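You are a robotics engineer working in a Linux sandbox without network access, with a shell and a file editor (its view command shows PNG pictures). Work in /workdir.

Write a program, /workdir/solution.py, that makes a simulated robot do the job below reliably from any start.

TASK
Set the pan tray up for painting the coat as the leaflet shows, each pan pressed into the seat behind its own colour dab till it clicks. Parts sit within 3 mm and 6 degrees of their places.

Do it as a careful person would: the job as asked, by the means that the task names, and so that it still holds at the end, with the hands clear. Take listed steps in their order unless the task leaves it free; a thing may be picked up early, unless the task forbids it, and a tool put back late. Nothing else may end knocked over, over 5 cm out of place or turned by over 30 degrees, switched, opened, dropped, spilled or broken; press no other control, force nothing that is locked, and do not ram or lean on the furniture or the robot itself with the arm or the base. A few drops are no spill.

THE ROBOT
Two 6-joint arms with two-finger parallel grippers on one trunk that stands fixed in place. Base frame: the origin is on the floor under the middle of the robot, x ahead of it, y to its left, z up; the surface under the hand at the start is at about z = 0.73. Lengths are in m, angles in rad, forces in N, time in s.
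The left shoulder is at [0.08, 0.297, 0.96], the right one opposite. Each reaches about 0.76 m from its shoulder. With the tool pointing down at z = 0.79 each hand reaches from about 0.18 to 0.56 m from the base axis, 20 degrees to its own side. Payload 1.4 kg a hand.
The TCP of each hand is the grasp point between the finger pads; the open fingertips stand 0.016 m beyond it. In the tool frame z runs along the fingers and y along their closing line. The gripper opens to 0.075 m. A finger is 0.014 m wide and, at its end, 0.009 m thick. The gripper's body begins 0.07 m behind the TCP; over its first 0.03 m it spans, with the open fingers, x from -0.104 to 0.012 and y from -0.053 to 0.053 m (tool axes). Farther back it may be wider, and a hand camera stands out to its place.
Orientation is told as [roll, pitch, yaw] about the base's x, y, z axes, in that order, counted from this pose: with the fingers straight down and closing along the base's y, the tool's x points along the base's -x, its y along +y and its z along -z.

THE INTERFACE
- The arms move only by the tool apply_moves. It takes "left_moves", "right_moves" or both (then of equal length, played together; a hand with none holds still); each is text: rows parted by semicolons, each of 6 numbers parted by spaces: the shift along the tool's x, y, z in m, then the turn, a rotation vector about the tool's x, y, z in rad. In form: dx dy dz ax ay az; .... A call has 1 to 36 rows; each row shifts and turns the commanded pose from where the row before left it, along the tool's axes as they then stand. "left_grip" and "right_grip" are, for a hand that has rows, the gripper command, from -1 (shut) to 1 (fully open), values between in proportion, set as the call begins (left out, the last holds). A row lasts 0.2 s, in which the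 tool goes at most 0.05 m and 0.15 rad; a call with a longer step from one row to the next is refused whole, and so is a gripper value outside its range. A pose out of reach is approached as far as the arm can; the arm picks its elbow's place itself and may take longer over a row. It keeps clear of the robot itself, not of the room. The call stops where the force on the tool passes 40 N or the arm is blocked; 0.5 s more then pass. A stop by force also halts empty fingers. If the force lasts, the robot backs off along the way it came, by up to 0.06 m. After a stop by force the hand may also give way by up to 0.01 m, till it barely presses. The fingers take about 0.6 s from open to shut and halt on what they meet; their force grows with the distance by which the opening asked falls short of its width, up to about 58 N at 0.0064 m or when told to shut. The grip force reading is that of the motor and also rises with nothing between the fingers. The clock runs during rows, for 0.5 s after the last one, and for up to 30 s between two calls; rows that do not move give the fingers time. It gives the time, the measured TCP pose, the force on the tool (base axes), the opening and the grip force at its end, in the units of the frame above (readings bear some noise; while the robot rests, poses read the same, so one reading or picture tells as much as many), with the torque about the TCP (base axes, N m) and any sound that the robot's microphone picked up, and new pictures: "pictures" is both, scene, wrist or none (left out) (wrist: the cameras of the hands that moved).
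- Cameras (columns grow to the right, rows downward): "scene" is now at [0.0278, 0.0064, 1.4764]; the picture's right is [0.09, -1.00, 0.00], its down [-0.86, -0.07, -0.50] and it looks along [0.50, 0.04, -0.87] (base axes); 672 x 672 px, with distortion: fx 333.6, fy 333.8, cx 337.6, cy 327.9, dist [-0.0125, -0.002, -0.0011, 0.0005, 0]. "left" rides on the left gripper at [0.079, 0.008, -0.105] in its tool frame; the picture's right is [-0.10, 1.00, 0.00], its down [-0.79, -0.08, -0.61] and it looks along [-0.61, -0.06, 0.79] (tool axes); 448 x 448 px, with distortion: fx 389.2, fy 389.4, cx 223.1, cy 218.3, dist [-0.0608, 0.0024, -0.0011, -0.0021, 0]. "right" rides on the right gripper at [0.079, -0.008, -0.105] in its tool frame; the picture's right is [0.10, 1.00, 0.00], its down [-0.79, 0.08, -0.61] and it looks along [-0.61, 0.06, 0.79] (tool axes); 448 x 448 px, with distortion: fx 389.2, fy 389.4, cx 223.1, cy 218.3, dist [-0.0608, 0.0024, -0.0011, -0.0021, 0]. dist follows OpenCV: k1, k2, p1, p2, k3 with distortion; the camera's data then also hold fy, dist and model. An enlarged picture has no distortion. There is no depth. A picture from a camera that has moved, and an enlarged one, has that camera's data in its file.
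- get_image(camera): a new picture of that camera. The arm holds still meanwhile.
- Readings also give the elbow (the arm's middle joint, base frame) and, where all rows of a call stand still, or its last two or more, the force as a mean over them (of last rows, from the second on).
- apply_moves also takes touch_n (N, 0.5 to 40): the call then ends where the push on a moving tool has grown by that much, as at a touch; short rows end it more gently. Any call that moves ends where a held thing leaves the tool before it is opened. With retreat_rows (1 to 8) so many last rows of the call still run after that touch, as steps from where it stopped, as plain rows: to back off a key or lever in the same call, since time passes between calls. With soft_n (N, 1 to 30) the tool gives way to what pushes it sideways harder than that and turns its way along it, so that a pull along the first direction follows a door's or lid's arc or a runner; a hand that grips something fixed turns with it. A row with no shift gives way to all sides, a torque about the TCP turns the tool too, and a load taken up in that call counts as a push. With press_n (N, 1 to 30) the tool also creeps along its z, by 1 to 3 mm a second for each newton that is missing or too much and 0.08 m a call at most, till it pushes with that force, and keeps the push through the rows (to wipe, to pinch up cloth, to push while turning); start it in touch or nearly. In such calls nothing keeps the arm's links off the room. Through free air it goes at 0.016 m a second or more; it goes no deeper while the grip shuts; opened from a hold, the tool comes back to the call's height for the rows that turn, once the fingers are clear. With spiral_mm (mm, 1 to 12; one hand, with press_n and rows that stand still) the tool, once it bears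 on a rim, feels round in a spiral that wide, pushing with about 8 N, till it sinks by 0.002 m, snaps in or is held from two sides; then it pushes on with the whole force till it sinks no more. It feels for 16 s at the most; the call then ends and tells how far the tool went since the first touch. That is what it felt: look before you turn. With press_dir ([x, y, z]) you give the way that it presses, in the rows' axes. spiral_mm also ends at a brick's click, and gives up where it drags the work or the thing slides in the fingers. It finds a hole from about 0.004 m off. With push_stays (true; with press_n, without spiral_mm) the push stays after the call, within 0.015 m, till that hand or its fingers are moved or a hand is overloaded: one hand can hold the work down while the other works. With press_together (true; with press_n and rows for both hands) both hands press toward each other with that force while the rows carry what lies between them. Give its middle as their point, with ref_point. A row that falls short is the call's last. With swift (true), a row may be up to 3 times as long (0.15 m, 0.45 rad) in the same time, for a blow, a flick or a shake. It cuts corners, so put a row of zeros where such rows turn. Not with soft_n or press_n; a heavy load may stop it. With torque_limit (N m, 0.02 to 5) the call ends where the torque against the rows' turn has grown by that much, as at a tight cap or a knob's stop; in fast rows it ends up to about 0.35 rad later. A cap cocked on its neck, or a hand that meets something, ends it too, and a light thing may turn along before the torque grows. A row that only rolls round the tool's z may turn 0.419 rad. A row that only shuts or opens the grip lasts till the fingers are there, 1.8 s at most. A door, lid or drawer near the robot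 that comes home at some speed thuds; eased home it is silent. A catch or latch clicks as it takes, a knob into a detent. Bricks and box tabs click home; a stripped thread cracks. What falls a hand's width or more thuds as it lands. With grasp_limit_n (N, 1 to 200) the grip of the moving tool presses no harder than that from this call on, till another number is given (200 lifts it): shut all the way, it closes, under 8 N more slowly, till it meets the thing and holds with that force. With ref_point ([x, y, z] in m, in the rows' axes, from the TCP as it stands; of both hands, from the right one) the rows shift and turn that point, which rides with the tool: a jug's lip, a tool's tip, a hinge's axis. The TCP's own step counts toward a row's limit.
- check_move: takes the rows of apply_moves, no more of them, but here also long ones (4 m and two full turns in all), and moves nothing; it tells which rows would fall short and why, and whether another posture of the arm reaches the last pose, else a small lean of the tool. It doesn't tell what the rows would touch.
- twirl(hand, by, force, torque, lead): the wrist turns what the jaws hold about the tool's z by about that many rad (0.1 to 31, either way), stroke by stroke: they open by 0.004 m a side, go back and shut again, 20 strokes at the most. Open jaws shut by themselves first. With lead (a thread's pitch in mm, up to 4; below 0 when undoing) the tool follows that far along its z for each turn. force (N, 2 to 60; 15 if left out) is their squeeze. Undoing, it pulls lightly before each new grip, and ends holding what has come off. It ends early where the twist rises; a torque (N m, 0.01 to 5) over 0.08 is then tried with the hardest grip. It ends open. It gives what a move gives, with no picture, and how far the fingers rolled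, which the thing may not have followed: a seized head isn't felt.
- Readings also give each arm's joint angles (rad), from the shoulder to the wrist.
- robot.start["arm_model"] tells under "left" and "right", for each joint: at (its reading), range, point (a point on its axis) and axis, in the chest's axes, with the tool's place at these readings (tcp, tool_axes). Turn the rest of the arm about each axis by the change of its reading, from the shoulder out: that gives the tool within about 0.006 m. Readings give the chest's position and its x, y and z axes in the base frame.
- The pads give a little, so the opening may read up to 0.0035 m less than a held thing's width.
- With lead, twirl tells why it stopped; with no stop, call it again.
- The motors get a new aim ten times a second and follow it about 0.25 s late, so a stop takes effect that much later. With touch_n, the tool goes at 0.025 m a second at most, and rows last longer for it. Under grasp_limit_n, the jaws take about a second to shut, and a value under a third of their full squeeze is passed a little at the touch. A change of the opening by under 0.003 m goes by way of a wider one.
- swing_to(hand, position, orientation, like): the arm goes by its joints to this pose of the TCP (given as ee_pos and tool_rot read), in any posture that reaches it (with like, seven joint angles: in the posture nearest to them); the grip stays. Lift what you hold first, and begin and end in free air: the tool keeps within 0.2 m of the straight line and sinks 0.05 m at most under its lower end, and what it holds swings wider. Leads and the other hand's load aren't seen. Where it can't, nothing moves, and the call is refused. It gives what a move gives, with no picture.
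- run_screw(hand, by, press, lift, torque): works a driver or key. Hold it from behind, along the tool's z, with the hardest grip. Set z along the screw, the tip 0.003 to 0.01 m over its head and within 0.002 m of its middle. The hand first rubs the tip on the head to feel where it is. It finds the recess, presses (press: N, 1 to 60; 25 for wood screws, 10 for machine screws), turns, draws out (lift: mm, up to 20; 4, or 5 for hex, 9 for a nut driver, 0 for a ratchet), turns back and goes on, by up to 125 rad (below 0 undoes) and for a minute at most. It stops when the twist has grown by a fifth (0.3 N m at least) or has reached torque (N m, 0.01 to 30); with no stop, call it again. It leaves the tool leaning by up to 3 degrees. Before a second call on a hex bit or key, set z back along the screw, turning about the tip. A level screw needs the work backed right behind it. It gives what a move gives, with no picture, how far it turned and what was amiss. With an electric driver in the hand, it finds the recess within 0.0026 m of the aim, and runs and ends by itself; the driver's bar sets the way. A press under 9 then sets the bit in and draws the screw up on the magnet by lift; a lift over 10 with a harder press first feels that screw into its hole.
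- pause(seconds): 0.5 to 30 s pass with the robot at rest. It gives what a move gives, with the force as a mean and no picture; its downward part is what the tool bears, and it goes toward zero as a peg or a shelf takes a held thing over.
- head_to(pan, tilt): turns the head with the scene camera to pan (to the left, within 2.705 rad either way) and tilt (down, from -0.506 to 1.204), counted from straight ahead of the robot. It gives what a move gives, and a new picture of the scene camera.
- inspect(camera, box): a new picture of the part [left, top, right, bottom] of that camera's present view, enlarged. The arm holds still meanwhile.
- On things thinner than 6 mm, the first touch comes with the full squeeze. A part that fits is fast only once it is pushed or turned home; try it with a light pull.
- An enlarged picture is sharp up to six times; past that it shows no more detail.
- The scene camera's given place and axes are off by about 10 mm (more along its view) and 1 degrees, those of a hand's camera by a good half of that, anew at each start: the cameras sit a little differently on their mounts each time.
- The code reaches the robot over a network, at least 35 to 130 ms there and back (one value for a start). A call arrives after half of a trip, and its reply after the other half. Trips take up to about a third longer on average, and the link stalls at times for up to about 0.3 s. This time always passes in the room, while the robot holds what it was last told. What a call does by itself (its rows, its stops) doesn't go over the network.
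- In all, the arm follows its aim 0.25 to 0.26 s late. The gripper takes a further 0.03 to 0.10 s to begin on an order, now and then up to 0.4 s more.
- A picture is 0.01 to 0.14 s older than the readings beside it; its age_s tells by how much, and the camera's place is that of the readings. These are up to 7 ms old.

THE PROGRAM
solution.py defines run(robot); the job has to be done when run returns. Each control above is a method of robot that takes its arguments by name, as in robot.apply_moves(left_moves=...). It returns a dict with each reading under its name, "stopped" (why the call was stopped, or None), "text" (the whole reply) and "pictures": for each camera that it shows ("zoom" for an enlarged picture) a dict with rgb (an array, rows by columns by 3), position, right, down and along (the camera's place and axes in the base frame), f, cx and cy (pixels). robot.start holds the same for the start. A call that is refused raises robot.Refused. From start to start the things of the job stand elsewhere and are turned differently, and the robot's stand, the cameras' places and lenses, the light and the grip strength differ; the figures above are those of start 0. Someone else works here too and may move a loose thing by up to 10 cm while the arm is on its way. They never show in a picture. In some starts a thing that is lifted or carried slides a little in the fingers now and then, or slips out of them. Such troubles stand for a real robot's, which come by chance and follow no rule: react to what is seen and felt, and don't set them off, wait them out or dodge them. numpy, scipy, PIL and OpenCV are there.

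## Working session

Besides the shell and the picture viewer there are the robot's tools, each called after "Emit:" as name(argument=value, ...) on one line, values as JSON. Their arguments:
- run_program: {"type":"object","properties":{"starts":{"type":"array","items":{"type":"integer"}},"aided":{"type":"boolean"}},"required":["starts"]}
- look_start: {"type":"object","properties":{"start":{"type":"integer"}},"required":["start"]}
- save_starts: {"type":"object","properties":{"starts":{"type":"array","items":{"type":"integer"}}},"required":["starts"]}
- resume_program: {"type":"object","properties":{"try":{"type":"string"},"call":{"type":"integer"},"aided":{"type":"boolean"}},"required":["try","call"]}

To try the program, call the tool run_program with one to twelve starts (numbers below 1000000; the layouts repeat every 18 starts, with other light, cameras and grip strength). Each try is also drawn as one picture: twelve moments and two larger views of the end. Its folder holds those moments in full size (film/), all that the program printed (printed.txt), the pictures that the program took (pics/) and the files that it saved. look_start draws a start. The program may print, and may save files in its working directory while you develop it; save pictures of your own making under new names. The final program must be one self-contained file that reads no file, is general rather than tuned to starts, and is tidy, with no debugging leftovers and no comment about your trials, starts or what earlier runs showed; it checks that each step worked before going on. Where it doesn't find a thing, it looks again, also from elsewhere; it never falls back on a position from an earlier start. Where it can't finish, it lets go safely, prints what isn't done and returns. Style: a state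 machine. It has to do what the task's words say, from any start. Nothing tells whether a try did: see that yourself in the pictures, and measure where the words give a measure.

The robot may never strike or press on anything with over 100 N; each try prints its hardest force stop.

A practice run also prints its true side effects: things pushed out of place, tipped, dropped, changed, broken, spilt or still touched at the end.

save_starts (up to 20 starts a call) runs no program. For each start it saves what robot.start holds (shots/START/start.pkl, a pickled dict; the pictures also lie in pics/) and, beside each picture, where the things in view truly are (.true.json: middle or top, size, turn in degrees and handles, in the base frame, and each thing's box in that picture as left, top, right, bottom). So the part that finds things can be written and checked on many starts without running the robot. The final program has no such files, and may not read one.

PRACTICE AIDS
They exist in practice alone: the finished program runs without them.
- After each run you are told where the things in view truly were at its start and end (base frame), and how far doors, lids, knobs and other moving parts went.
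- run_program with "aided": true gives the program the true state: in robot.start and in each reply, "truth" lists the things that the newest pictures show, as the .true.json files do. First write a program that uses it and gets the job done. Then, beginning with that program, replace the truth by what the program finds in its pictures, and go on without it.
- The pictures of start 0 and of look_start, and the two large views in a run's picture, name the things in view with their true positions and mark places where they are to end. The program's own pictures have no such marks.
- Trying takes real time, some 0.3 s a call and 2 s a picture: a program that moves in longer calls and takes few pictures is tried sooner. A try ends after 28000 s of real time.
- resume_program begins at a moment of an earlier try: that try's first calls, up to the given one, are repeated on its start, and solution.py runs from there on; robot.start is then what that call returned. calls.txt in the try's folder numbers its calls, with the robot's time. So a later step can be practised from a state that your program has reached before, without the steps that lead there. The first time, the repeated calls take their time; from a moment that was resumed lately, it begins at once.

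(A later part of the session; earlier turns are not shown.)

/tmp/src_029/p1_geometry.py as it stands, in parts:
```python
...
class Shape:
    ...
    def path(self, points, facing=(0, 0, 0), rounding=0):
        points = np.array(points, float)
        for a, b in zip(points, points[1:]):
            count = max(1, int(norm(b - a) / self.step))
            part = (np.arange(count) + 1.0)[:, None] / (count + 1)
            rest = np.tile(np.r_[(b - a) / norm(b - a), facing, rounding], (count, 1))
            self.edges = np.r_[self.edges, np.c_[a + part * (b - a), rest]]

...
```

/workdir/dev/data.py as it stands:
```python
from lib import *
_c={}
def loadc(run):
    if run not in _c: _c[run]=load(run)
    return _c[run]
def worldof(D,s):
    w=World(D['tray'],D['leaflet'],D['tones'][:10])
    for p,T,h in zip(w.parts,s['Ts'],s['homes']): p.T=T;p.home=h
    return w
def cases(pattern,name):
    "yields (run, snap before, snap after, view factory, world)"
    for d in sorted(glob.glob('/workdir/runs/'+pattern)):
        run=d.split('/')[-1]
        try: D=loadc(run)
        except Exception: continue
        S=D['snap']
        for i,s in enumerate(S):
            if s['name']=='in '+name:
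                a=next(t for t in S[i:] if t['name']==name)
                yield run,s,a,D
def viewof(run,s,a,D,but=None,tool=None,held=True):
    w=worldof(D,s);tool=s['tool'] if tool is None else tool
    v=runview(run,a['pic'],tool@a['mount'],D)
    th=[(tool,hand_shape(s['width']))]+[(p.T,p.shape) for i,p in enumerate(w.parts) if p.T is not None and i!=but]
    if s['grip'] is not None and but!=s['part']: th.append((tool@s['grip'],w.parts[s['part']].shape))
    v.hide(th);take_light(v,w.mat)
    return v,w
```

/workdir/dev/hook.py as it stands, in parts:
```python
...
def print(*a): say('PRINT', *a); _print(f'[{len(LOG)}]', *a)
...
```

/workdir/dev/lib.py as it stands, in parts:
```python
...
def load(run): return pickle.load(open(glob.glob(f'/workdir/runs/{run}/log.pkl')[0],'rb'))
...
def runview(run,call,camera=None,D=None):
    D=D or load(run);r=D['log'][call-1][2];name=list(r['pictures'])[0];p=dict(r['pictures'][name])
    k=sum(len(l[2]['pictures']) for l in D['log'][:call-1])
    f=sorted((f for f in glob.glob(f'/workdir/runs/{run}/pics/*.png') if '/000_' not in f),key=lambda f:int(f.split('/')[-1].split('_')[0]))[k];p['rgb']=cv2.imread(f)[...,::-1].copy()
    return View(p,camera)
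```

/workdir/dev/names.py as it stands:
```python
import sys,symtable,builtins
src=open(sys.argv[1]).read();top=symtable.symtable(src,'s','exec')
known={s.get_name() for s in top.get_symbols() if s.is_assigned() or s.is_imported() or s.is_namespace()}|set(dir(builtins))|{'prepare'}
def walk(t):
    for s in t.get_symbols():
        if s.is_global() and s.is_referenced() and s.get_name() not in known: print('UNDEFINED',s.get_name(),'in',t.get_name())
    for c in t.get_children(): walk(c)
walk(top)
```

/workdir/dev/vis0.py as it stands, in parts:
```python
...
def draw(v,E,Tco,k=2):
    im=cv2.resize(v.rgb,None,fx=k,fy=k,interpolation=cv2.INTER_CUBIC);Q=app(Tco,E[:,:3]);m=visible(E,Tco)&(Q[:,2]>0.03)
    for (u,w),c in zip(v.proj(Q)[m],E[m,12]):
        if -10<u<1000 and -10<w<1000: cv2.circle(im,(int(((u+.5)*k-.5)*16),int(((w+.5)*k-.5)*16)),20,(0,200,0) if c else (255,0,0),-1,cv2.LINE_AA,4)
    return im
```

Emit:
run_program(starts=[159,150,152,151], aided=true)

```text
start 159: the program ran to its end; ended at 274 s after 124 calls; force stops 0; side effects: none; picture: runs/042_start159/film.png
truly, at the start (base frame, m): mixing dish middle [0.608, -0.202, 0.747], turned -81.0 degrees; black brush rest middle [0.397, -0.095, 0.75], turned 64.0 degrees; blue sable brush middle [0.426, -0.222, 0.751], turned -180.0 degrees; yellow sable brush middle [0.486, -0.222, 0.751], turned -180.0 degrees; olive green pan middle [0.42, 0.335, 0.745], turned -90.0 degrees; ultramarine blue pan middle [0.42, 0.277, 0.745], turned -90.0 degrees; lemon yellow pan middle [0.417, 0.207, 0.745], turned 53.0 degrees; crimson red pan middle [0.495, 0.335, 0.745], turned -90.0 degrees; chestnut orange pan middle [0.475, 0.275, 0.745], turned 52.0 degrees; rose pink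 pan middle [0.495, 0.219, 0.745], turned -90.0 degrees; white pan middle [0.551, 0.335, 0.745], turned -148.0 degrees; black pan middle [0.57, 0.277, 0.745], turned -90.0 degrees; violet pan middle [0.57, 0.219, 0.745], turned -90.0 degrees; umber brown pan middle [0.645, 0.335, 0.745], turned -90.0 degrees; pan tray work mat middle [0.54, 0.03, 0.742], turned -90.0 degrees; pan tray middle [0.55, 0.03, 0.755], turned -90.0 degrees
truly, at the end (base frame, m): steel dipper middle [0.618, -0.067, 0.764], turned 16.0 degrees; steel dipper middle [0.558, -0.067, 0.765], turned -5.0 degrees; mixing dish middle [0.608, -0.202, 0.747], turned -81.0 degrees; black brush rest middle [0.397, -0.095, 0.75], turned 64.0 degrees; blue sable brush middle [0.426, -0.222, 0.751], turned -180.0 degrees; yellow sable brush middle [0.486, -0.222, 0.751], turned -180.0 degrees; olive green pan middle [0.42, 0.335, 0.745], turned -90.0 degrees; ultramarine blue pan middle [0.42, 0.277, 0.745], turned -90.0 degrees; lemon yellow pan middle [0.417, 0.207, 0.745], turned 53.0 degrees; crimson red pan middle [0.495, 0.335, 0.745], turned -90.0 degrees; chestnut orange pan middle [0.475, 0.275, 0.745], turned 52.0 degrees; rose pink pan middle [0.495, 0.219, 0.745], turned -90.0 degrees; white pan middle [0.551, 0.335, 0.745], turned -148.0 degrees; black pan middle [0.57, 0.277, 0.745], turned -90.0 degrees; violet pan middle [0.57, 0.219, 0.745], turned -90.0 degrees; umber brown pan middle [0.645, 0.335, 0.745], turned -90.0 degrees
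real 460 cpu 115 calls 124 catches 0 pops 0

start 150: the program ran to its end; ended at 173 s after 58 calls; force stops 0; side effects: none; picture: runs/042_start150/film.png
truly, at the start (base frame, m): steel dipper middle [0.327, -0.02, 0.753], turned 159.0 degrees; mixing dish middle [0.309, -0.178, 0.745], turned 150.0 degrees; blue sable brush middle [0.376, -0.172, 0.751], turned -180.0 degrees; yellow sable brush middle [0.436, -0.172, 0.751], turned -180.0 degrees; olive green pan middle [0.37, 0.385, 0.745], turned -90.0 degrees; ultramarine blue pan middle [0.37, 0.327, 0.745], turned -90.0 degrees; lemon yellow pan middle [0.37, 0.269, 0.745], turned -90.0 degrees; crimson red pan middle [0.445, 0.385, 0.745], turned -90.0 degrees; chestnut orange pan middle [0.445, 0.327, 0.745], turned -90.0 degrees; rose pink pan middle [0.445, 0.269, 0.745], turned -90.0 degrees; white pan middle [0.52, 0.385, 0.745], turned -90.0 degrees; black pan middle [0.533, 0.34, 0.745], turned 92.0 degrees; violet pan middle [0.53, 0.255, 0.745], turned 43.0 degrees; umber brown pan middle [0.6, 0.365, 0.745], turned 120.0 degrees; pan tray work mat middle [0.49, 0.08, 0.742], turned -90.0 degrees; pan tray middle [0.5, 0.08, 0.755], turned -90.0 degrees
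truly, at the end (base frame, m): steel dipper middle [0.327, -0.02, 0.753], turned 159.0 degrees; steel dipper middle [0.607, -0.123, 0.753], turned 18.0 degrees; mixing dish middle [0.309, -0.178, 0.745], turned 150.0 degrees; black brush rest middle [0.592, -0.235, 0.75], turned 50.0 degrees; blue sable brush middle [0.376, -0.172, 0.751], turned -180.0 degrees; yellow sable brush middle [0.436, -0.172, 0.751], turned -180.0 degrees; olive green pan middle [0.37, 0.385, 0.745], turned -90.0 degrees; ultramarine blue pan middle [0.37, 0.327, 0.745], turned -90.0 degrees; lemon yellow pan middle [0.352, 0.132, 0.75], turned -38.0 degrees; crimson red pan middle [0.445, 0.385, 0.745], turned -90.0 degrees; chestnut orange pan middle [0.445, 0.327, 0.745], turned -90.0 degrees; rose pink pan middle [0.445, 0.269, 0.745], turned -90.0 degrees; white pan middle [0.52, 0.385, 0.745], turned -90.0 degrees; black pan middle [0.533, 0.34, 0.745], turned 92.0 degrees; violet pan middle [0.53, 0.255, 0.745], turned 43.0 degrees; umber brown pan middle [0.6, 0.365, 0.745], turned 120.0 degrees
[43] pan 2 of the back row: no hand can get hold of it
[46] pan 2 of the back row: no hand can get hold of it
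[48] pan 2 of the back row: no hand can get hold of it
[50] brush rest: no hand can get hold of it
[52] brush rest: no hand can get hold of it
[54] brush rest: no hand can get hold of it
[56] brush rest: no hand can get hold of it
[58] Not done: pan 2 of the back row is not in its place.
[58] Not done: brush rest is not in its place.
real 360 cpu 128 calls 58 catches 0 pops 0

start 152: the program ran to its end; ended at 539 s after 204 calls; force stops 0; side effects: none; picture: runs/042_start152/film.png
truly, at the start (base frame, m): steel dipper middle [0.293, -0.107, 0.753], turned 134.0 degrees; mixing dish middle [0.276, -0.194, 0.747], turned -170.0 degrees; black brush rest middle [0.453, -0.267, 0.75], turned 48.0 degrees; blue sable brush middle [0.326, -0.272, 0.751], turned -180.0 degrees; yellow sable brush middle [0.386, -0.272, 0.751], turned -180.0 degrees; olive green pan middle [0.32, 0.285, 0.745], turned -90.0 degrees; ultramarine blue pan middle [0.34, 0.239, 0.745], turned -22.0 degrees; lemon yellow pan middle [0.32, 0.169, 0.745], turned -90.0 degrees; crimson red pan middle [0.395, 0.285, 0.745], turned -90.0 degrees; chestnut orange pan middle [0.395, 0.227, 0.745], turned -90.0 degrees; rose pink pan middle [0.395, 0.169, 0.745], turned -90.0 degrees; white pan middle [0.453, 0.285, 0.745], turned -120.0 degrees; black pan middle [0.47, 0.227, 0.745], turned -90.0 degrees; violet pan middle [0.457, 0.163, 0.745], turned -40.0 degrees; umber brown pan middle [0.545, 0.285, 0.745], turned -90.0 degrees; pan tray middle [0.45, -0.02, 0.755], turned -90.0 degrees
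truly, at the end (base frame, m): steel dipper middle [0.519, -0.119, 0.767], turned 161.0 degrees; steel dipper middle [0.293, -0.107, 0.753], turned 134.0 degrees; mixing dish middle [0.542, 0.188, 0.764], turned 2.0 degrees; black brush rest middle [0.453, -0.267, 0.75], turned 48.0 degrees; blue sable brush middle [0.326, -0.272, 0.751], turned -180.0 degrees; yellow sable brush middle [0.386, -0.272, 0.751], turned -180.0 degrees; olive green pan middle [0.32, 0.285, 0.745], turned -90.0 degrees; ultramarine blue pan middle [0.34, 0.239, 0.745], turned -22.0 degrees; lemon yellow pan middle [0.32, 0.169, 0.745], turned -90.0 degrees; crimson red pan middle [0.395, 0.285, 0.745], turned -90.0 degrees; chestnut orange pan middle [0.395, 0.227, 0.745], turned -90.0 degrees; rose pink pan middle [0.395, 0.169, 0.745], turned -90.0 degrees; white pan middle [0.453, 0.285, 0.745], turned -120.0 degrees; black pan middle [0.47, 0.227, 0.745], turned -90.0 degrees; violet pan middle [0.457, 0.163, 0.745], turned -40.0 degrees; umber brown pan middle [0.545, 0.285, 0.745], turned -90.0 degrees
[12] pan 1 of the back row: no hand can get hold of it
[15] pan 1 of the back row: no hand can get hold of it
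[17] pan 1 of the back row: no hand can get hold of it
[19] pan 1 of the back row: no hand can get hold of it
laid back dipper 46
[188] mixing dish: no hand can get hold of it
[193] mixing dish: no hand can get hold of it
[198] mixing dish: no hand can get hold of it
[204] Not done: pan 1 of the back row is not in its place.
[204] Not done: mixing dish is not in its place.
real 833 cpu 239 calls 204 catches 0 pops 0

start 151: the program ran to its end; ended at 403 s after 123 calls; force stops 0; side effects: none; picture: runs/042_start151/film.png
truly, at the start (base frame, m): steel dipper middle [0.493, -0.221, 0.753], turned 47.0 degrees; mixing dish middle [0.399, -0.184, 0.747], turned 64.0 degrees; black brush rest middle [0.294, -0.34, 0.746], turned 141.0 degrees; blue sable brush middle [0.276, -0.222, 0.751], turned 180.0 degrees; yellow sable brush middle [0.336, -0.222, 0.751], turned 180.0 degrees; olive green pan middle [0.27, 0.335, 0.745], turned -90.0 degrees; ultramarine blue pan middle [0.263, 0.288, 0.745], turned 127.0 degrees; lemon yellow pan middle [0.27, 0.219, 0.745], turned -90.0 degrees; crimson red pan middle [0.345, 0.335, 0.745], turned -90.0 degrees; chestnut orange pan middle [0.345, 0.277, 0.745], turned -90.0 degrees; rose pink pan middle [0.345, 0.219, 0.745], turned -90.0 degrees; white pan middle [0.42, 0.335, 0.745], turned -90.0 degrees; black pan middle [0.42, 0.277, 0.745], turned -90.0 degrees; violet pan middle [0.42, 0.219, 0.745], turned -90.0 degrees; umber brown pan middle [0.5, 0.353, 0.745], turned 51.0 degrees; pan tray middle [0.4, 0.03, 0.755], turned -90.0 degrees
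truly, at the end (base frame, m): steel dipper middle [0.254, 0.146, 0.753], turned 50.0 degrees; steel dipper middle [0.488, -0.222, 0.753], turned 49.0 degrees; mixing dish middle [0.399, -0.184, 0.747], turned 64.0 degrees; black brush rest middle [0.294, -0.341, 0.746], turned 141.0 degrees; blue sable brush middle [0.276, -0.222, 0.751], turned 180.0 degrees; yellow sable brush middle [0.336, -0.222, 0.751], turned 180.0 degrees; olive green pan middle [0.27, 0.335, 0.745], turned -90.0 degrees; ultramarine blue pan middle [0.263, 0.288, 0.745], turned 127.0 degrees; lemon yellow pan middle [0.27, 0.219, 0.745], turned -90.0 degrees; crimson red pan middle [0.345, 0.335, 0.745], turned -90.0 degrees; chestnut orange pan middle [0.345, 0.277, 0.745], turned -90.0 degrees; rose pink pan middle [0.345, 0.219, 0.745], turned -90.0 degrees; white pan middle [0.42, 0.335, 0.745], turned -90.0 degrees; black pan middle [0.42, 0.277, 0.745], turned -90.0 degrees; violet pan middle [0.42, 0.219, 0.745], turned -90.0 degrees; umber brown pan middle [0.5, 0.353, 0.745], turned 51.0 degrees
[12] pan 4 of the back row: no hand can get hold of it
[15] pan 4 of the back row: no hand can get hold of it
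[17] pan 4 of the back row: no hand can get hold of it
[19] pan 4 of the back row: no hand can get hold of it
laid front dipper 81
[123] Not done: pan 4 of the back row is not in its place.
[123] Not done: front dipper is not in its place.
real 660 cpu 233 calls 123 catches 0 pops 0
```

```bash
cd /workdir; awk -F'[][ ]' '$2>=44 && $2<=204' runs/042_start152/trace.txt | grep -v "feel\|choose" | cut -c1-170 | awk '!/bearing/ || (++n%1==0)' | head -90
```

```text
[49 t138.7] survey tray [459.45  -5.87] 0.94  missing [] doubted []
[49 t138.7] == back dipper at [ 564. -205.  757.] tilt 90: right c14.8 w38/52 lean 0,0 slack 20,16 via [ 551. -205.  757.]
[51 t173.9]   spot 0.70 d [ 3.4 -6.2 -8.6  2.6 -0.  -0. ] err [ 7.3 -1.1 -9.3  3.4 -1.7  1.5]
[53 t176.7]   spot 0.68 d [-0.2 -0.4  1.   0.3  0.  -0. ] err [ 7.1 -2.4 -8.5  3.7 -1.8  1.5]
[72 t204.8]   sink 9 miss [-0.4  0.5  4.1] lead [  0.6  -1.3 -13. ] Fz 5.8
[79 t215.0] survey tray [459.45  -5.87] 0.95  missing [] doubted []
[79 t215.0] == back dipper at [ 553. -201.  757.] tilt 90: right c16.2 w38/52 lean 40,50 slack 26,39 via [ 491. -206.  753.]
[81 t227.8]   spot 0.62 d [-4.6  6.  -0.6 -0.3 -0.  -0. ] err [ 1.6  7.9 -6.2  2.7 -1.7  1.5]
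[84 t231.1]   spot 0.58 d [ 2.   2.4 -1.8 -0.   0.  -0. ] err [ 3.6 10.4 -7.8  2.7 -1.7  1.5]
[107 t262.4]   sink 12 miss [ 1.5  1.3 -2.2] lead [ -3.9  -5.2 -13. ] Fz 4.2
[113 t271.7] survey tray [459.45  -5.87] 0.94  missing [] doubted []
[113 t271.7] == back dipper at [ 499. -203.  753.] tilt 0: right c1.6 w38/52 lean 0,0 slack 37,21 
[115 t284.6]   spot 0.71 d [ 1.1 -5.   5.4  4.1  0.  -0. ] err [ 4.3 -3.3  6.3  5.2 -1.7  1.4]
[118 t288.4]   spot 0.67 d [ 0.   1.1  1.1  0.1 -0.1  0.1] err [ 4.  -2.7  7.5  5.4 -1.8  1.4]
[125 t298.8]   bearing 0.91 d [-0.7  3.6 -4.9 -4.7  0.2 -0.4] off [ 1.3  1.2 21.1 -4.2 -0.   0. ] lead [0. 0. 0.]
[128 t303.6]   bearing 0.92 d [-0.4  1.3 -0.2 -0.2  0.   0.3] off [-1.2  0.8  6.9 -0.6  0.2 -0. ] lead [ 3.6 -0.5  8.2]
[142 t318.6]   sink 14 miss [ 0.6 -0.4  0.5] lead [  2.3  -1.2 -15.4] Fz 6.0
[143 t319.4]   bearing 0.91 d [ 0.2 -0.1  1.1 -0.  -0.1  0. ] off [ 1.  -0.7  1.7 -0.4 -0.3 -0. ] lead [  2.3  -1.2 -15.4]
[144 t321.4]   pressed: clicked False eased False
[148 t325.9]   bearing 0.93 d [ 0.7 -1.  -1.  -0.1  0.  -0.1] 
[148 t325.9]   check 0.70 off [ 0.5 -0.8 -0.  -0.9 -1.3 -0. ] home True
[148 t325.9] == mixing dish at [ 287. -181.  747.] tilt 1: right c11.5 w52/66 lean 29,60 slack 37,32 via [ 597. -285.  764.]
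[150 t337.1]   spot 0.80 d [0.1 2.9 3.  0.  0.  0. ] err [ 3.8 10.2  4.9  2.7 -1.7  1.4]
[151 t349.2] == mixing dish at [ 287. -181.  753.] tilt 13: left c7.8 w52/66 lean 38,40 slack 43,33 via [548. 195. 764.]
[153 t358.1]   spot 0.90 d [-0.8 -1.  -1.9 -0.8  0.2  0. ] err [ 1.6 14.  -1.8 -2.2 -2.  -0.6]
[156 t362.2]   spot 0.76 d [ 1.3  0.3 -0.5  1.1 -0.1 -0. ] err [ 2.9 11.7 -0.9 -1.1 -2.1 -0.6]
[176 t393.5]   sink 10 miss [ 1.7 -0.9  2. ] lead [ -7.5   2.2 -12.7] Fz 2.8
[183 t403.9] survey tray [459.45  -5.87] 0.90  missing [] doubted ['back dipper']
[184 t414.2]   revisit
[185 t415.0]   bearing 0.91 d [-0.3  1.   0.5 -0.1 -0.   0. ] 
[185 t415.0]   check 0.67 off [ 0.1 -0.6 -1.   0.5 -1.2 -0. ] home True
[186 t432.8] == mixing dish at [550. 202. 764.] tilt 91: left c14.6 w52/66 lean 33,60 slack 15,17 via [309.  -7. 747.]
[188 t438.9]   spot 0.79 d [-2.8  2.1  2.5 -2.1 -0.1  0.1] err [-1.1 19.5  7.  -3.5 -2.3 -0.5]
[188 t438.9] PRINT mixing dish: no hand can get hold of it
[188 t438.9]   recover
[191 t458.3] survey tray [459.45  -5.87] 0.90  missing [] doubted ['back dipper']
[192 t469.1]   revisit
[193 t469.9]   bearing 0.92 d [ 0.1 -0.7 -0.2  0.   0.   0. ] 
[193 t469.9]   check 0.69 off [ 0.1 -0.6 -1.2  0.1 -0.7 -0. ] home True
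[193 t469.9] PRINT mixing dish: no hand can get hold of it
[193 t469.9]   recover
[196 t490.3] survey tray [459.45  -5.87] 0.90  missing [] doubted ['back dipper']
[197 t501.0]   revisit
[198 t501.8]   bearing 0.91 d [ 0.2  0.2  0.1 -0.   0.1 -0. ] 
[198 t501.8]   check 0.69 off [ 0.1 -0.6 -1.5 -0.2 -1.  -0. ] home True
[198 t501.8] PRINT mixing dish: no hand can get hold of it
[198 t501.8]   recover
[201 t520.4] survey tray [459.45  -5.87] 0.90  missing [] doubted ['back dipper']
[202 t530.8]   revisit
[203 t531.6]   bearing 0.91 d [-0.6 -0.1 -0.1 -0.1 -0.  -0. ] 
[203 t531.6]   check 0.68 off [ 0.1 -0.6 -1.2 -0.2 -0.8 -0. ] home True
[204 t538.8] PRINT Not done: pan 1 of the back row is not in its place.
[204 t538.8] PRINT Not done: mixing dish is not in its place.
[204 t538.8]   finish
```

```bash
cd /workdir; python3 - <<'EOF'
import sys; sys.path.insert(0,'/workdir/dev')
from data import *
D=load('042_start152')
print([ (x['name'],x.get('tilt')) for x in D['log'][202][2]['truth'] if 'dipper' in x['name']])
import glob
fs=['ov_0051_spot','ov_0084_spot','ov_0118_spot','ov_0203_check','ov_0188_spot']
ims=[cv2.resize(cv2.imread(f'runs/042_start152/{f}.jpg')[130:610,210:690],(420,420)) for f in fs]
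ims.append(cv2.resize(draw(runview('042_start152',203,None,D),[])[130:610,210:690,::-1],(420,420)))
cv2.imwrite('/tmp/a.jpg',np.vstack([np.hstack(ims[:3]),np.hstack(ims[3:])]))
EOF
awk -F'[][ ]' '$2>=80 && $2<=204' runs/042_start151/trace.txt | grep -v "feel\|choose" | cut -c1-170 | head -14
```

```text
[('steel dipper', 175), ('steel dipper', 0)]
[84 t214.5] survey tray [412.19  18.1 ] 0.95  missing ['front dipper'] doubted []
[86 t214.5] survey tray [412.19  18.1 ] 0.95  missing ['front dipper'] doubted []
[88 t233.9]   bearing 0.94 d [-3.8  5.6  3.3  1.3 -0.3  0. ] 
[91 t244.8]   bearing 0.97 d [-1.8 -2.7  3.3 -0.4  1.3  0.5] 
[93 t255.3]   bearing 0.96 d [ 1.4  2.4 -1.1  0.1 -0.5 -0. ] 
[96 t268.9]   bearing 0.00 d [0. 0. 0. 0. 0. 0.] 
[96 t268.9]   seek
[99 t276.5] survey tray [412.19  18.1 ] 0.95  missing [] doubted []
[99 t276.5] == front dipper at [ 486. -639.  745.] tilt 0: right c2.5 w38/52 lean 0,0 slack -14,41 
[101 t293.7]   spot 0.03 d [ 0.  -0.1 -0.  -0.   0.  -0. ] err [ 17.6 -17.2  -3.7   0.2   2.   -1.1]
[104 t300.9] survey tray [412.19  18.1 ] 0.95  missing [] doubted []
[104 t300.9] == front dipper at [286. -65. 757.] tilt 90: right c20.7 w38/52 lean 50,40 slack 24,18 via [262. -81. 753.]
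[106 t320.8]   spot 0.25 d [0. 0. 0. 0. 0. 0.] err [ 16.9 -17.   -3.2   0.4   2.   -1. ]
[109 t327.2] survey tray [412.19  18.1 ] 0.95  missing [] doubted []
```

View /tmp/a.jpg

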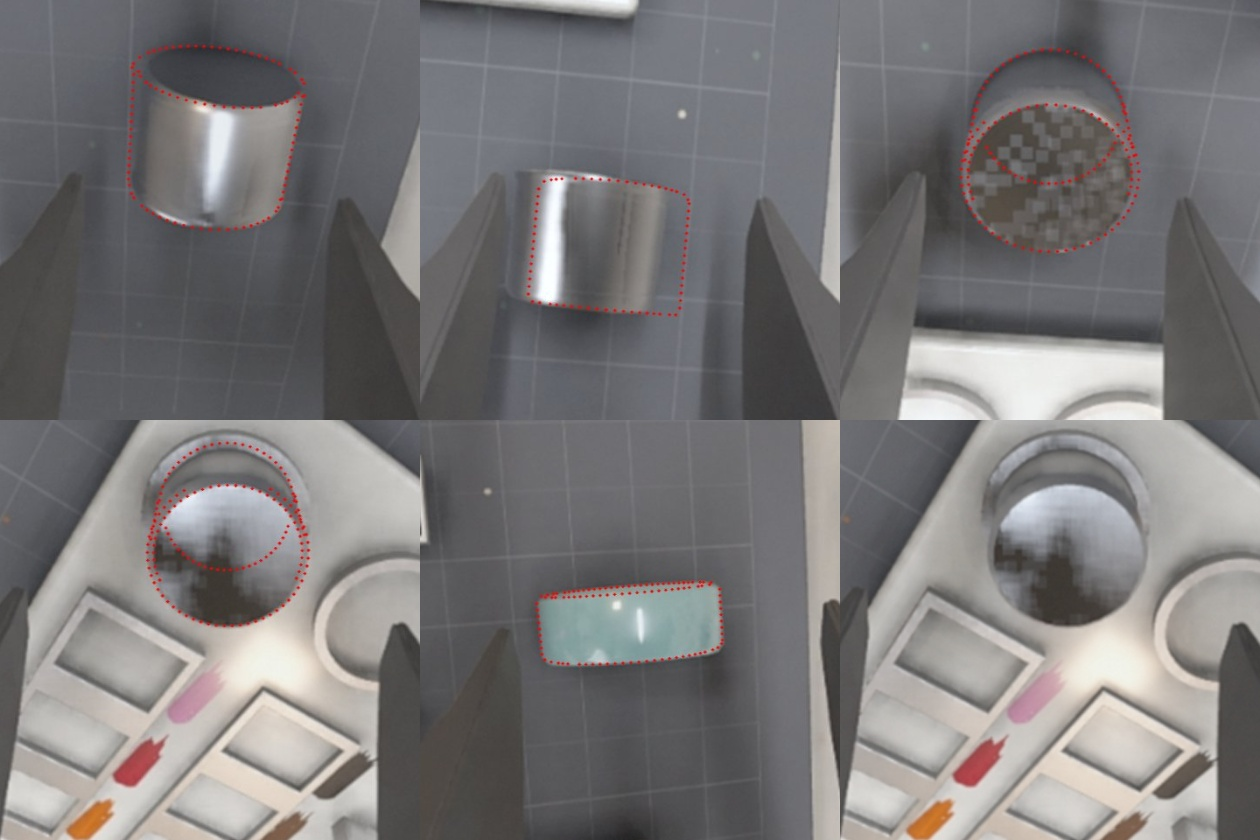

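```bash
cd /workdir; wc -l src/*.py; ls runs | tail -20; cat build.sh
```

```text
  222 src/p1_geometry.py
  121 src/p2_shapes.py
  267 src/p3_vision.py
  325 src/p4_world.py
  249 src/p5_arm.py
  185 src/p6_plan.py
  525 src/p7_job.py
 1894 total
039_start153
039_start154
039_start155
039_start156
039_start157
039_start158
039_start159
040_start113
040_start131
040_start145
040_start149
040_start5
041_start113
041_start149
041_start23
041_start5
042_start150
042_start151
042_start152
042_start159
#!/bin/bash
# build.sh [final | extra-file]
cd /workdir
if [ "$1" = final ]; then cat src/p*.py > solution.py; else cat src/p*.py dev/hook.py $1 > solution.py; fi
OMP_NUM_THREADS=1 python3 solution.py && python3 dev/names.py solution.py && wc -l solution.py
```

```bash
cd /workdir; cat src/p1_geometry.py src/p2*.py
```

```text
"""Sets the pan tray up as its leaflet shows.

The scene camera finds the tray and the parts, a planner picks a hand and a hold for each part
(by way of a free spot on the mat where one hold will not do), and the hand's camera steers the
grasp and the insertion. Lengths are in mm and angles in degrees; a pose is a 4 x 4 matrix.
"""
import copy
import functools
import itertools
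import re

import cv2
import numpy as np
from scipy.optimize import linear_sum_assignment
from scipy.spatial import ConvexHull
from scipy.spatial.distance import cdist
from scipy.spatial.transform import Rotation

# ---------------------------------------------------------------------------------- geometry

X, Y, Z = np.eye(3)
norm = np.linalg.norm


def pose(place=(0, 0, 0), turn=(0, 0, 0)):
    """The pose at a place, turned by a rotation vector or matrix."""
    T = np.eye(4)
    T[:3, 3] = place
    T[:3, :3] = turn if np.ndim(turn) == 2 else Rotation.from_rotvec(turn, degrees=True).as_matrix()
    return T


def spin(axis, angle):
    return pose(turn=axis * angle)


def inv(T):
    return np.linalg.inv(T)


def apply(T, points):
    """Points carried by a pose, or by each of a stack of poses."""
    return points @ np.swapaxes(T[..., :3, :3], -1, -2) + T[..., None, :3, 3]


def gap(A, B):
    """Shift and rotation vector, in the outer frame's axes, that take pose A to pose B."""
    turn = Rotation.from_matrix(B[:3, :3] @ A[:3, :3].T).as_rotvec(degrees=True)
    return np.r_[B[:3, 3] - A[:3, 3], turn]


def moved(T, by):
    """A pose, or each of a stack, after such a shift and turn."""
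    T = T.copy()
    turns = Rotation.from_rotvec(by[..., 3:].reshape(-1, 3), degrees=True).as_matrix()
    T[..., :3, :3] = turns.reshape(by.shape[:-1] + (3, 3)) @ T[..., :3, :3]
    T[..., :3, 3] += by[..., :3]
    return T


def raised(T, height):
    return pose(Z * height) @ T


def tilt(T):
    return np.degrees(np.arccos(np.clip(T[..., 2, 2], -1, 1)))


def corners(low, high):
    return np.array(list(itertools.product(*zip(low, high))), float)


def circle(centre, radius, count):
    angle = np.arange(count) * 2 * np.pi / count
    return np.add(centre, radius * np.c_[np.cos(angle), np.sin(angle), 0 * angle])


def hull(points):
    """The planes of the convex solid round some points, repeated to a fixed count."""
    planes = np.unique(ConvexHull(points).equations.round(6), axis=0)
    return np.resize(planes, (20, 4))


def hidden(points, eye, solids, swell):
    """Which points lie behind one of the convex solids, swollen by so much, as seen from the eye."""
    if not len(solids):
        return np.zeros(len(points), bool)
    solids = np.asarray(solids)
    start = np.einsum("pi,sji->psj", points, solids[..., :3]) + solids[..., 3] - swell
    end = solids[..., :3] @ eye + solids[..., 3] - swell
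    cross = start / np.where(start == end, 1e-9, start - end)
    enter = np.where(start >= end, cross, 0).max(2)
    leave = np.where(start < end, cross, 1).min(2)
    return (np.maximum(enter, 0) < np.minimum(leave, 1)).any(1)


class Shape:
    """What a camera can make out of a thing: its edges, its tinted faces and what it hides."""

    def __init__(self, half=(0, 0, 0), step=2.0):
        self.half = np.array(half, float)
        self.step = step
        self.edges = np.zeros((0, 10))      # point, tangent, side from which alone it shows, rounding
        self.lathe = np.zeros((0, 3))       # station on the axis, radius, slope
        self.axis = Z
        self.solids = []
        self.skin = np.zeros((0, 3))        # where its colour shows
        self.round = False
        self.same = [pose()]                # turns that leave it looking the same
        self.stances = [pose()]             # the ways in which it can lie, the right one first

    def bulk(self):
        """Points all over the outside of the shape."""
        grid = np.array(list(itertools.product(*(np.linspace(-1, 1, int(h / 2.5) + 2) for h in self.half))))
        grid = grid[abs(grid).max(1) == 1]
        if self.round:
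            grid[:, :2] *= (abs(grid[:, :2]).max(1) / (norm(grid[:, :2], axis=1) + 1e-9))[:, None]
        return grid * self.half

    def path(self, points, facing=(0, 0, 0), rounding=0):
        points = np.array(points, float)
            count = max(1, int(norm(b - a) / self.step))
            part = (np.arange(count) + 1.0)[:, None] / (count + 1)
            rest = np.tile(np.r_[(b - a) / norm(b - a), facing, rounding], (count, 1))
            self.edges = np.r_[self.edges, np.c_[a + part * (b - a), rest]]

    def frame(self, centre, half_x, half_y, facing=0, rounding=0):
        """A level rectangle; facing 1 or -1 shows each side from outside or inside only."""
        for out, along in ((X * half_x, Y * half_y), (Y * half_y, X * half_x)):
            for side in (1, -1):
                middle = np.add(centre, side * out)
                self.path([middle - along, middle + along], facing * side * out / norm(out), rounding)

    def slab(self, centre, half_y, profile, pieces):
        """A plate from the right half of its outline in x and z, and that of its convex pieces."""
        def faces(points):
            return [np.insert(np.array(points, float), 1, side * half_y, axis=1) + centre for side in (-1, 1)]
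        outline = faces(profile + [(-x, z) for x, z in profile[::-1]] + profile[:1])
        for points in outline + list(np.stack(outline, 1)[:-1]):
            self.path(points)
        for piece in pieces:
            right, left = (np.concatenate(faces([(side * x, z) for x, z in piece])) for side in (1, -1))
            self.solids += [hull(np.r_[right, left])] if min(piece)[0] == 0 else [hull(right), hull(left)]

    def ring(self, centre, radius, facing=0):
        out = circle((0, 0, 0), 1, int(2 * np.pi * radius / self.step))
        self.edges = np.r_[self.edges, np.c_[centre + radius * out, np.cross(Z, out), facing * out, np.zeros(len(out))]]

    def turned(self, axis, profile):
        """The outline of a round body from its profile of (station, radius)."""
        self.axis = axis
        for a, b in zip(np.array(profile, float), profile[1:]):
            count = max(1, int((b[0] - a[0]) / self.step))
            part = (np.arange(count) + 1.0)[:, None] / (count + 1)
            slope = np.full(count, (b[1] - a[1]) / (b[0] - a[0]))
            self.lathe = np.r_[self.lathe, np.c_[a + part * (b - a), slope]]

    def sunk(self, depth):
        """The same shape with its foot hidden in a seat."""
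        shape = copy.copy(self)
        shape.edges = self.edges[self.edges[:, 2] > depth - self.half[2]]
        return shape

    def holding(self, things):
        """The same shape, partly hidden by things that are set into it, as (pose, shape)."""
        shape = copy.copy(self)
        shape.solids = self.solids + [planes @ inv(T) - (0, 0, 0, 1.2) for T, thing in things for planes in thing.solids]
        return shape

    def seen_from(self, eye):
        """Points and tangents of the edges that show from an eye in the shape's own frame."""
        edges = self.edges.copy()
        sight = eye - edges[:, :3]
        facing = (sight * edges[:, 6:9]).sum(1) / norm(sight, axis=1)
        up = np.cross(edges[:, 3:6], sight)
        edges[:, :3] += up * (edges[:, 9] * np.sign(up[:, 2]) / (norm(up, axis=1) + 1e-9))[:, None]
        edges = edges[(facing > 0.1) | ~edges[:, 6:9].any(1)]
        found = [edges[~hidden(edges[:, :3], eye, self.solids, -0.2), :6]]
        across = eye - self.axis * (eye @ self.axis)
        station, radius, slope = self.lathe.T[:, :, None]
        cos = (radius + slope * (eye @ self.axis - station)) / (norm(across) + 1e-9)
        across /= norm(across) + 1e-9
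        for side in (1, -1):
            out = cos * across + side * np.sqrt(abs(1 - cos ** 2)) * np.cross(self.axis, across)
            tangent = (self.axis + slope * out) / np.hypot(1, slope)
            found.append(np.c_[station * self.axis + radius * out, tangent][abs(cos[:, 0]) < 0.9])
        found = np.concatenate(found)
        return found[:, :3], found[:, 3:]


class Cup(Shape):
    """A round vessel with a rounded lip."""

    def __init__(self, radius, height, wall, floor, lip):
        super().__init__((radius, radius, height / 2))
        self.wall, self.floor = wall, floor - height / 2
        self.lip = lip                      # the radius and height of the lip's core
        self.round = True
        self.ring(Z * (0.7 - height / 2), radius - 0.3)
        self.turned(Z, [(-height / 2, radius), (height / 2, radius)])
        self.solids = [hull(np.r_[circle(Z * height / 2, radius, 18), circle(Z * (0.7 - height / 2), radius - 0.3, 18)])]
        self.skin = circle((0, 0, 0), radius * 0.7, 12)
        self.same = [spin(Z, yaw) for yaw in range(0, 360, 15)]
        self.stances += [spin(X, 90), spin(X, 180)]

    def seen_from(self, eye):
        radius, _, top = self.half
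        out = circle((0, 0, 0), 1, int(2 * np.pi * radius / self.step))
        along = np.cross(Z, out)
        lip = out * self.lip[0] + Z * self.lip[1]
        grazing = np.cross(along, eye - lip)
        grazing /= norm(grazing, axis=1)[:, None]
        found = [np.hstack(super().seen_from(eye))]
        for normals in (grazing, -grazing):
            clear = (normals[:, 2] > -0.3) & ((eye[2] > top) | (out @ eye > radius))
            found.append(np.c_[lip + normals * self.wall / 2, along][clear])
        if eye[2] > top:
            floor = out * (radius - self.wall) + Z * self.floor
            mouth = floor + (eye - floor) * (top - self.floor) / (eye[2] - self.floor)
            found.append(np.c_[floor, along][norm(mouth[:, :2], axis=1) < radius - self.wall - 0.5])
        return np.hsplit(np.concatenate(found), 2)
# ------------------------------------------------------------------ the things and their places

MAT_TOP, MAT_THICKNESS = 738.0, 8.0
ROBOT_FRONT = 172.0                         # the edge of the plate that carries the arms
PLATE = 11.0                                # the tray's floor over the mat
SEATS = [(x, 108.0 - 37 * k) for x in (68.0, 4.0) for k in range(5)]    # the back row first
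DAB_BEFORE_SEAT = 27.5
RINGS = [(67.9, -98.1), (7.9, -98.1), (-60.1, -98.1)]
SLOT, FIXED_REST = (-64.2, 52.1), (-64.2, -21.9)
NOTCH, NOTCH_FLOOR = 14.0, 16.0
BRUSH_MIDDLE = 24.1
# Blocks in the frame of the tray or the mat: x, y, half length, half width, top.
ON_TRAY = [(0, 0, 100, 135, PLATE), (*SEATS[2], 21, 91, PLATE + 3.5), (*SEATS[7], 21, 91, PLATE + 3.5),
           (4, -98, 88, 30, PLATE + 4.7), (*SLOT, 30.6, 8, PLATE + 5.6), (*FIXED_REST, 27, 4, PLATE + 24)]
BRUSH_STANDS = [(x, y) for x in (-124, -64) for y in (-217, -287)]
ON_MAT = [(40, -200, 260, 637, -MAT_THICKNESS), (-10, 0, 170, 350, 0), (20, -295, 31, 8, 6)]
ON_MAT += [(x, y, 12.5, 4, 8) for x, y in BRUSH_STANDS]
POSTS = [(x + side * 9, y, 3.5, 4, 16) for x, y in BRUSH_STANDS for side in (1, -1)]
# Lightness and chroma against the mat.
WHITE, STEEL, BLACK = (0.9, 0.01, 0.03, -0.04), (-0.2, 0.04, 0.01, -0.05), (-0.8, 0.03, 0, -0.03)
TEAL, BLUE, YELLOW = (0.1, -0.15, 0.1, 0.05), (-0.3, -0.3, -0.14, 0.44), (0.15, 0.75, 0.42, -1.17)


def add_rest(shape, centre):
    outer, inner = [(26.9, 11.4), (22.35, 11.4), (19.4, 7.6), (19.4, 3.6)], [(8.6, 3.6), (8.6, 7.6), (5.75, 11.4)]
    shape.slab(centre, 3.9, [(26.9, -12)] + outer + inner,
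               [[(0, -12), (26.9, -12), (26.9, 3.6)], [(0, 3.6)] + inner, [(26.9, 3.6)] + outer])


def tray_shape():
    shape = Shape((100, 135, 35), step=4.0)
    walls = [(seat, 17.3, 12.45, 3.45, -1) for seat in SEATS]
    walls += [(seat, 21.0, 91.1, 3.45, 1) for seat in (SEATS[2], SEATS[7])]
    walls += [(SLOT, 27.5, 4.6, 5.6, -1), (SLOT, 30.6, 8.0, 5.6, 1)]
    for place, half_x, half_y, height, facing in walls:
        shape.frame((*place, PLATE + height), half_x, half_y)
        if half_y > 5:
            shape.frame((*place, PLATE), half_x, half_y, facing)
    for place, bore in zip(RINGS, (19.43, 19.43, 26.43)):
        for radius, facing in ((bore, -1), (bore + 3.55, 1)):
            shape.ring((*place, PLATE + 4.7), radius)
            shape.ring((*place, PLATE), radius, facing)
    add_rest(shape, (*FIXED_REST, PLATE + 12))
    shape.frame((0, 0, PLATE - 3), 97, 132, -1, rounding=3)
    return shape


def pan_shape(painted):
    shape = Shape((17, 12, 7))
    shape.slab((0, 0, 0), 12, [(17, -3.85), (17, 7)], [])
    shape.frame((0, 0, -7), 14, 9)
    shape.solids = [hull(np.r_[corners((-17, -12, -3.85), (17, 12, 7)), corners((-14, -9, -7), (14, 9, 7))])]
    if painted:
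        shape.frame((0, 0, 7.1), 15.55, 10.55)
    shape.skin = np.array([(x, y, 7.0) for x in (-11, 0, 11) for y in (-6, 0, 6)])
    shape.same.append(spin(Z, 180))
    shape.stances += [spin(X, 90), spin(X, 180), spin(Y, 90)]
    return shape


def rest_shape():
    shape = Shape((27, 4, 12))
    add_rest(shape, (0, 0, 0))
    shape.skin = np.array([(x, 0, z) for x in range(-24, 25, 8) for z in (-6, 2)], float)
    shape.same.append(spin(Z, 180))
    shape.stances += [spin(X, 90), spin(X, 180)]
    return shape


def brush_shape():
    shape = Shape((80, 5, 5))
    butt = [(-77 - 3 * np.cos(angle), 3.1 * np.sin(angle)) for angle in np.linspace(0, np.pi / 2, 9)]
    shape.turned(X, butt + [(-58, 4.93), (40, 4.93), (59, 3.7), (66, 4), (79, 0.8)])
    for station, radius in ((40, 5), (59.5, 3.7)):
        hoop = circle((0, 0, station), radius, 20)[:, ::-1]
        for a, b in zip(hoop, np.roll(hoop, 1, axis=0)):
            shape.path([a, b], (a + b) * (0, 1, 1) / (2 * radius))
    shape.solids = [hull(corners((-76, -3, -3), (76, 3, 3)))]
    shape.skin = np.outer(np.arange(-76, 40, 6), X)
    shape.same = [spin(X, roll + flip) for flip in (0, 180) for roll in (0, 10, -10, 20, -20)]
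    return shape


def stands_shape():
    shape = Shape()
    horn = [(11.85, 0), (11.85, 15.5), (8.2, 15.5), (5.4, 11.6), (5.4, 8)]
    for x, y in BRUSH_STANDS:
        shape.slab((x, y, 0), 3.9, horn, [[(0, 0), (11.85, 0), (11.85, 8)], horn])
    return shape


def hand_shape(opening):
    """The fingers and the gripper's body in the tool frame."""
    shape = Shape()
    for side in (1, -1):
        def spot(x, out, z):
            return x, side * (opening / 2 + out), z
        shape.path([spot(8.2, 1.67, 11.2), spot(8.4, 6.18, -15.1), spot(8.6, 22.57, -54.9)])
        if opening > 60:
            shape.path([spot(-2.8, -1.46, 11.2), spot(-41.1, 0.95, -28.9)])
        levels = [[spot(x, out, z) for x in (8.5, back) for out in (inner, outer)] for z, back, inner, outer
                  in ((15, -3, -1, 1.5), (-15, -28, 0, 6.2), (-70, -80, 0, 29))]
        shape.solids += [hull(levels[0] + levels[1]), hull(levels[1] + levels[2])]
    shape.solids.append(hull(corners((-104, -53, -100), (10, 53, -66))))
    return shape


TRAY, REST, BRUSH = tray_shape(), rest_shape(), brush_shape()
PAN, BLANK_PAN = pan_shape(True), pan_shape(False)      # white paint makes no edge in its pan
DIPPER, DISH = Cup(19, 30, 1.5, 2, (18.75, 14.05)), Cup(26, 18, 3.15, 4, (24.4, 7.4))
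STANDS = stands_shape()
MAT = Shape((170, 350, 0), step=6.0)
MAT.frame((-10, 0, 0), 170, 350)
TRAY_ON_MAT = Shape(step=8.0)               # as much as a picture of the whole table shows
TRAY_ON_MAT.frame((-10, 0, 0), 170, 350)
TRAY_ON_MAT.frame((0, 0, PLATE - 2), 100, 135)
LEAFLET = Shape((4, 210, 150), step=5.0)    # from the middle of its foot, z up along the sheet
LEAFLET.path([(0, 210, 120), (0, 210, 0), (0, -210, 0), (0, -210, 120)])
LEAFLET_SLANT = 25.0
SHEET = hull(corners((0, -210, 0), (1, 210, 300)))
```

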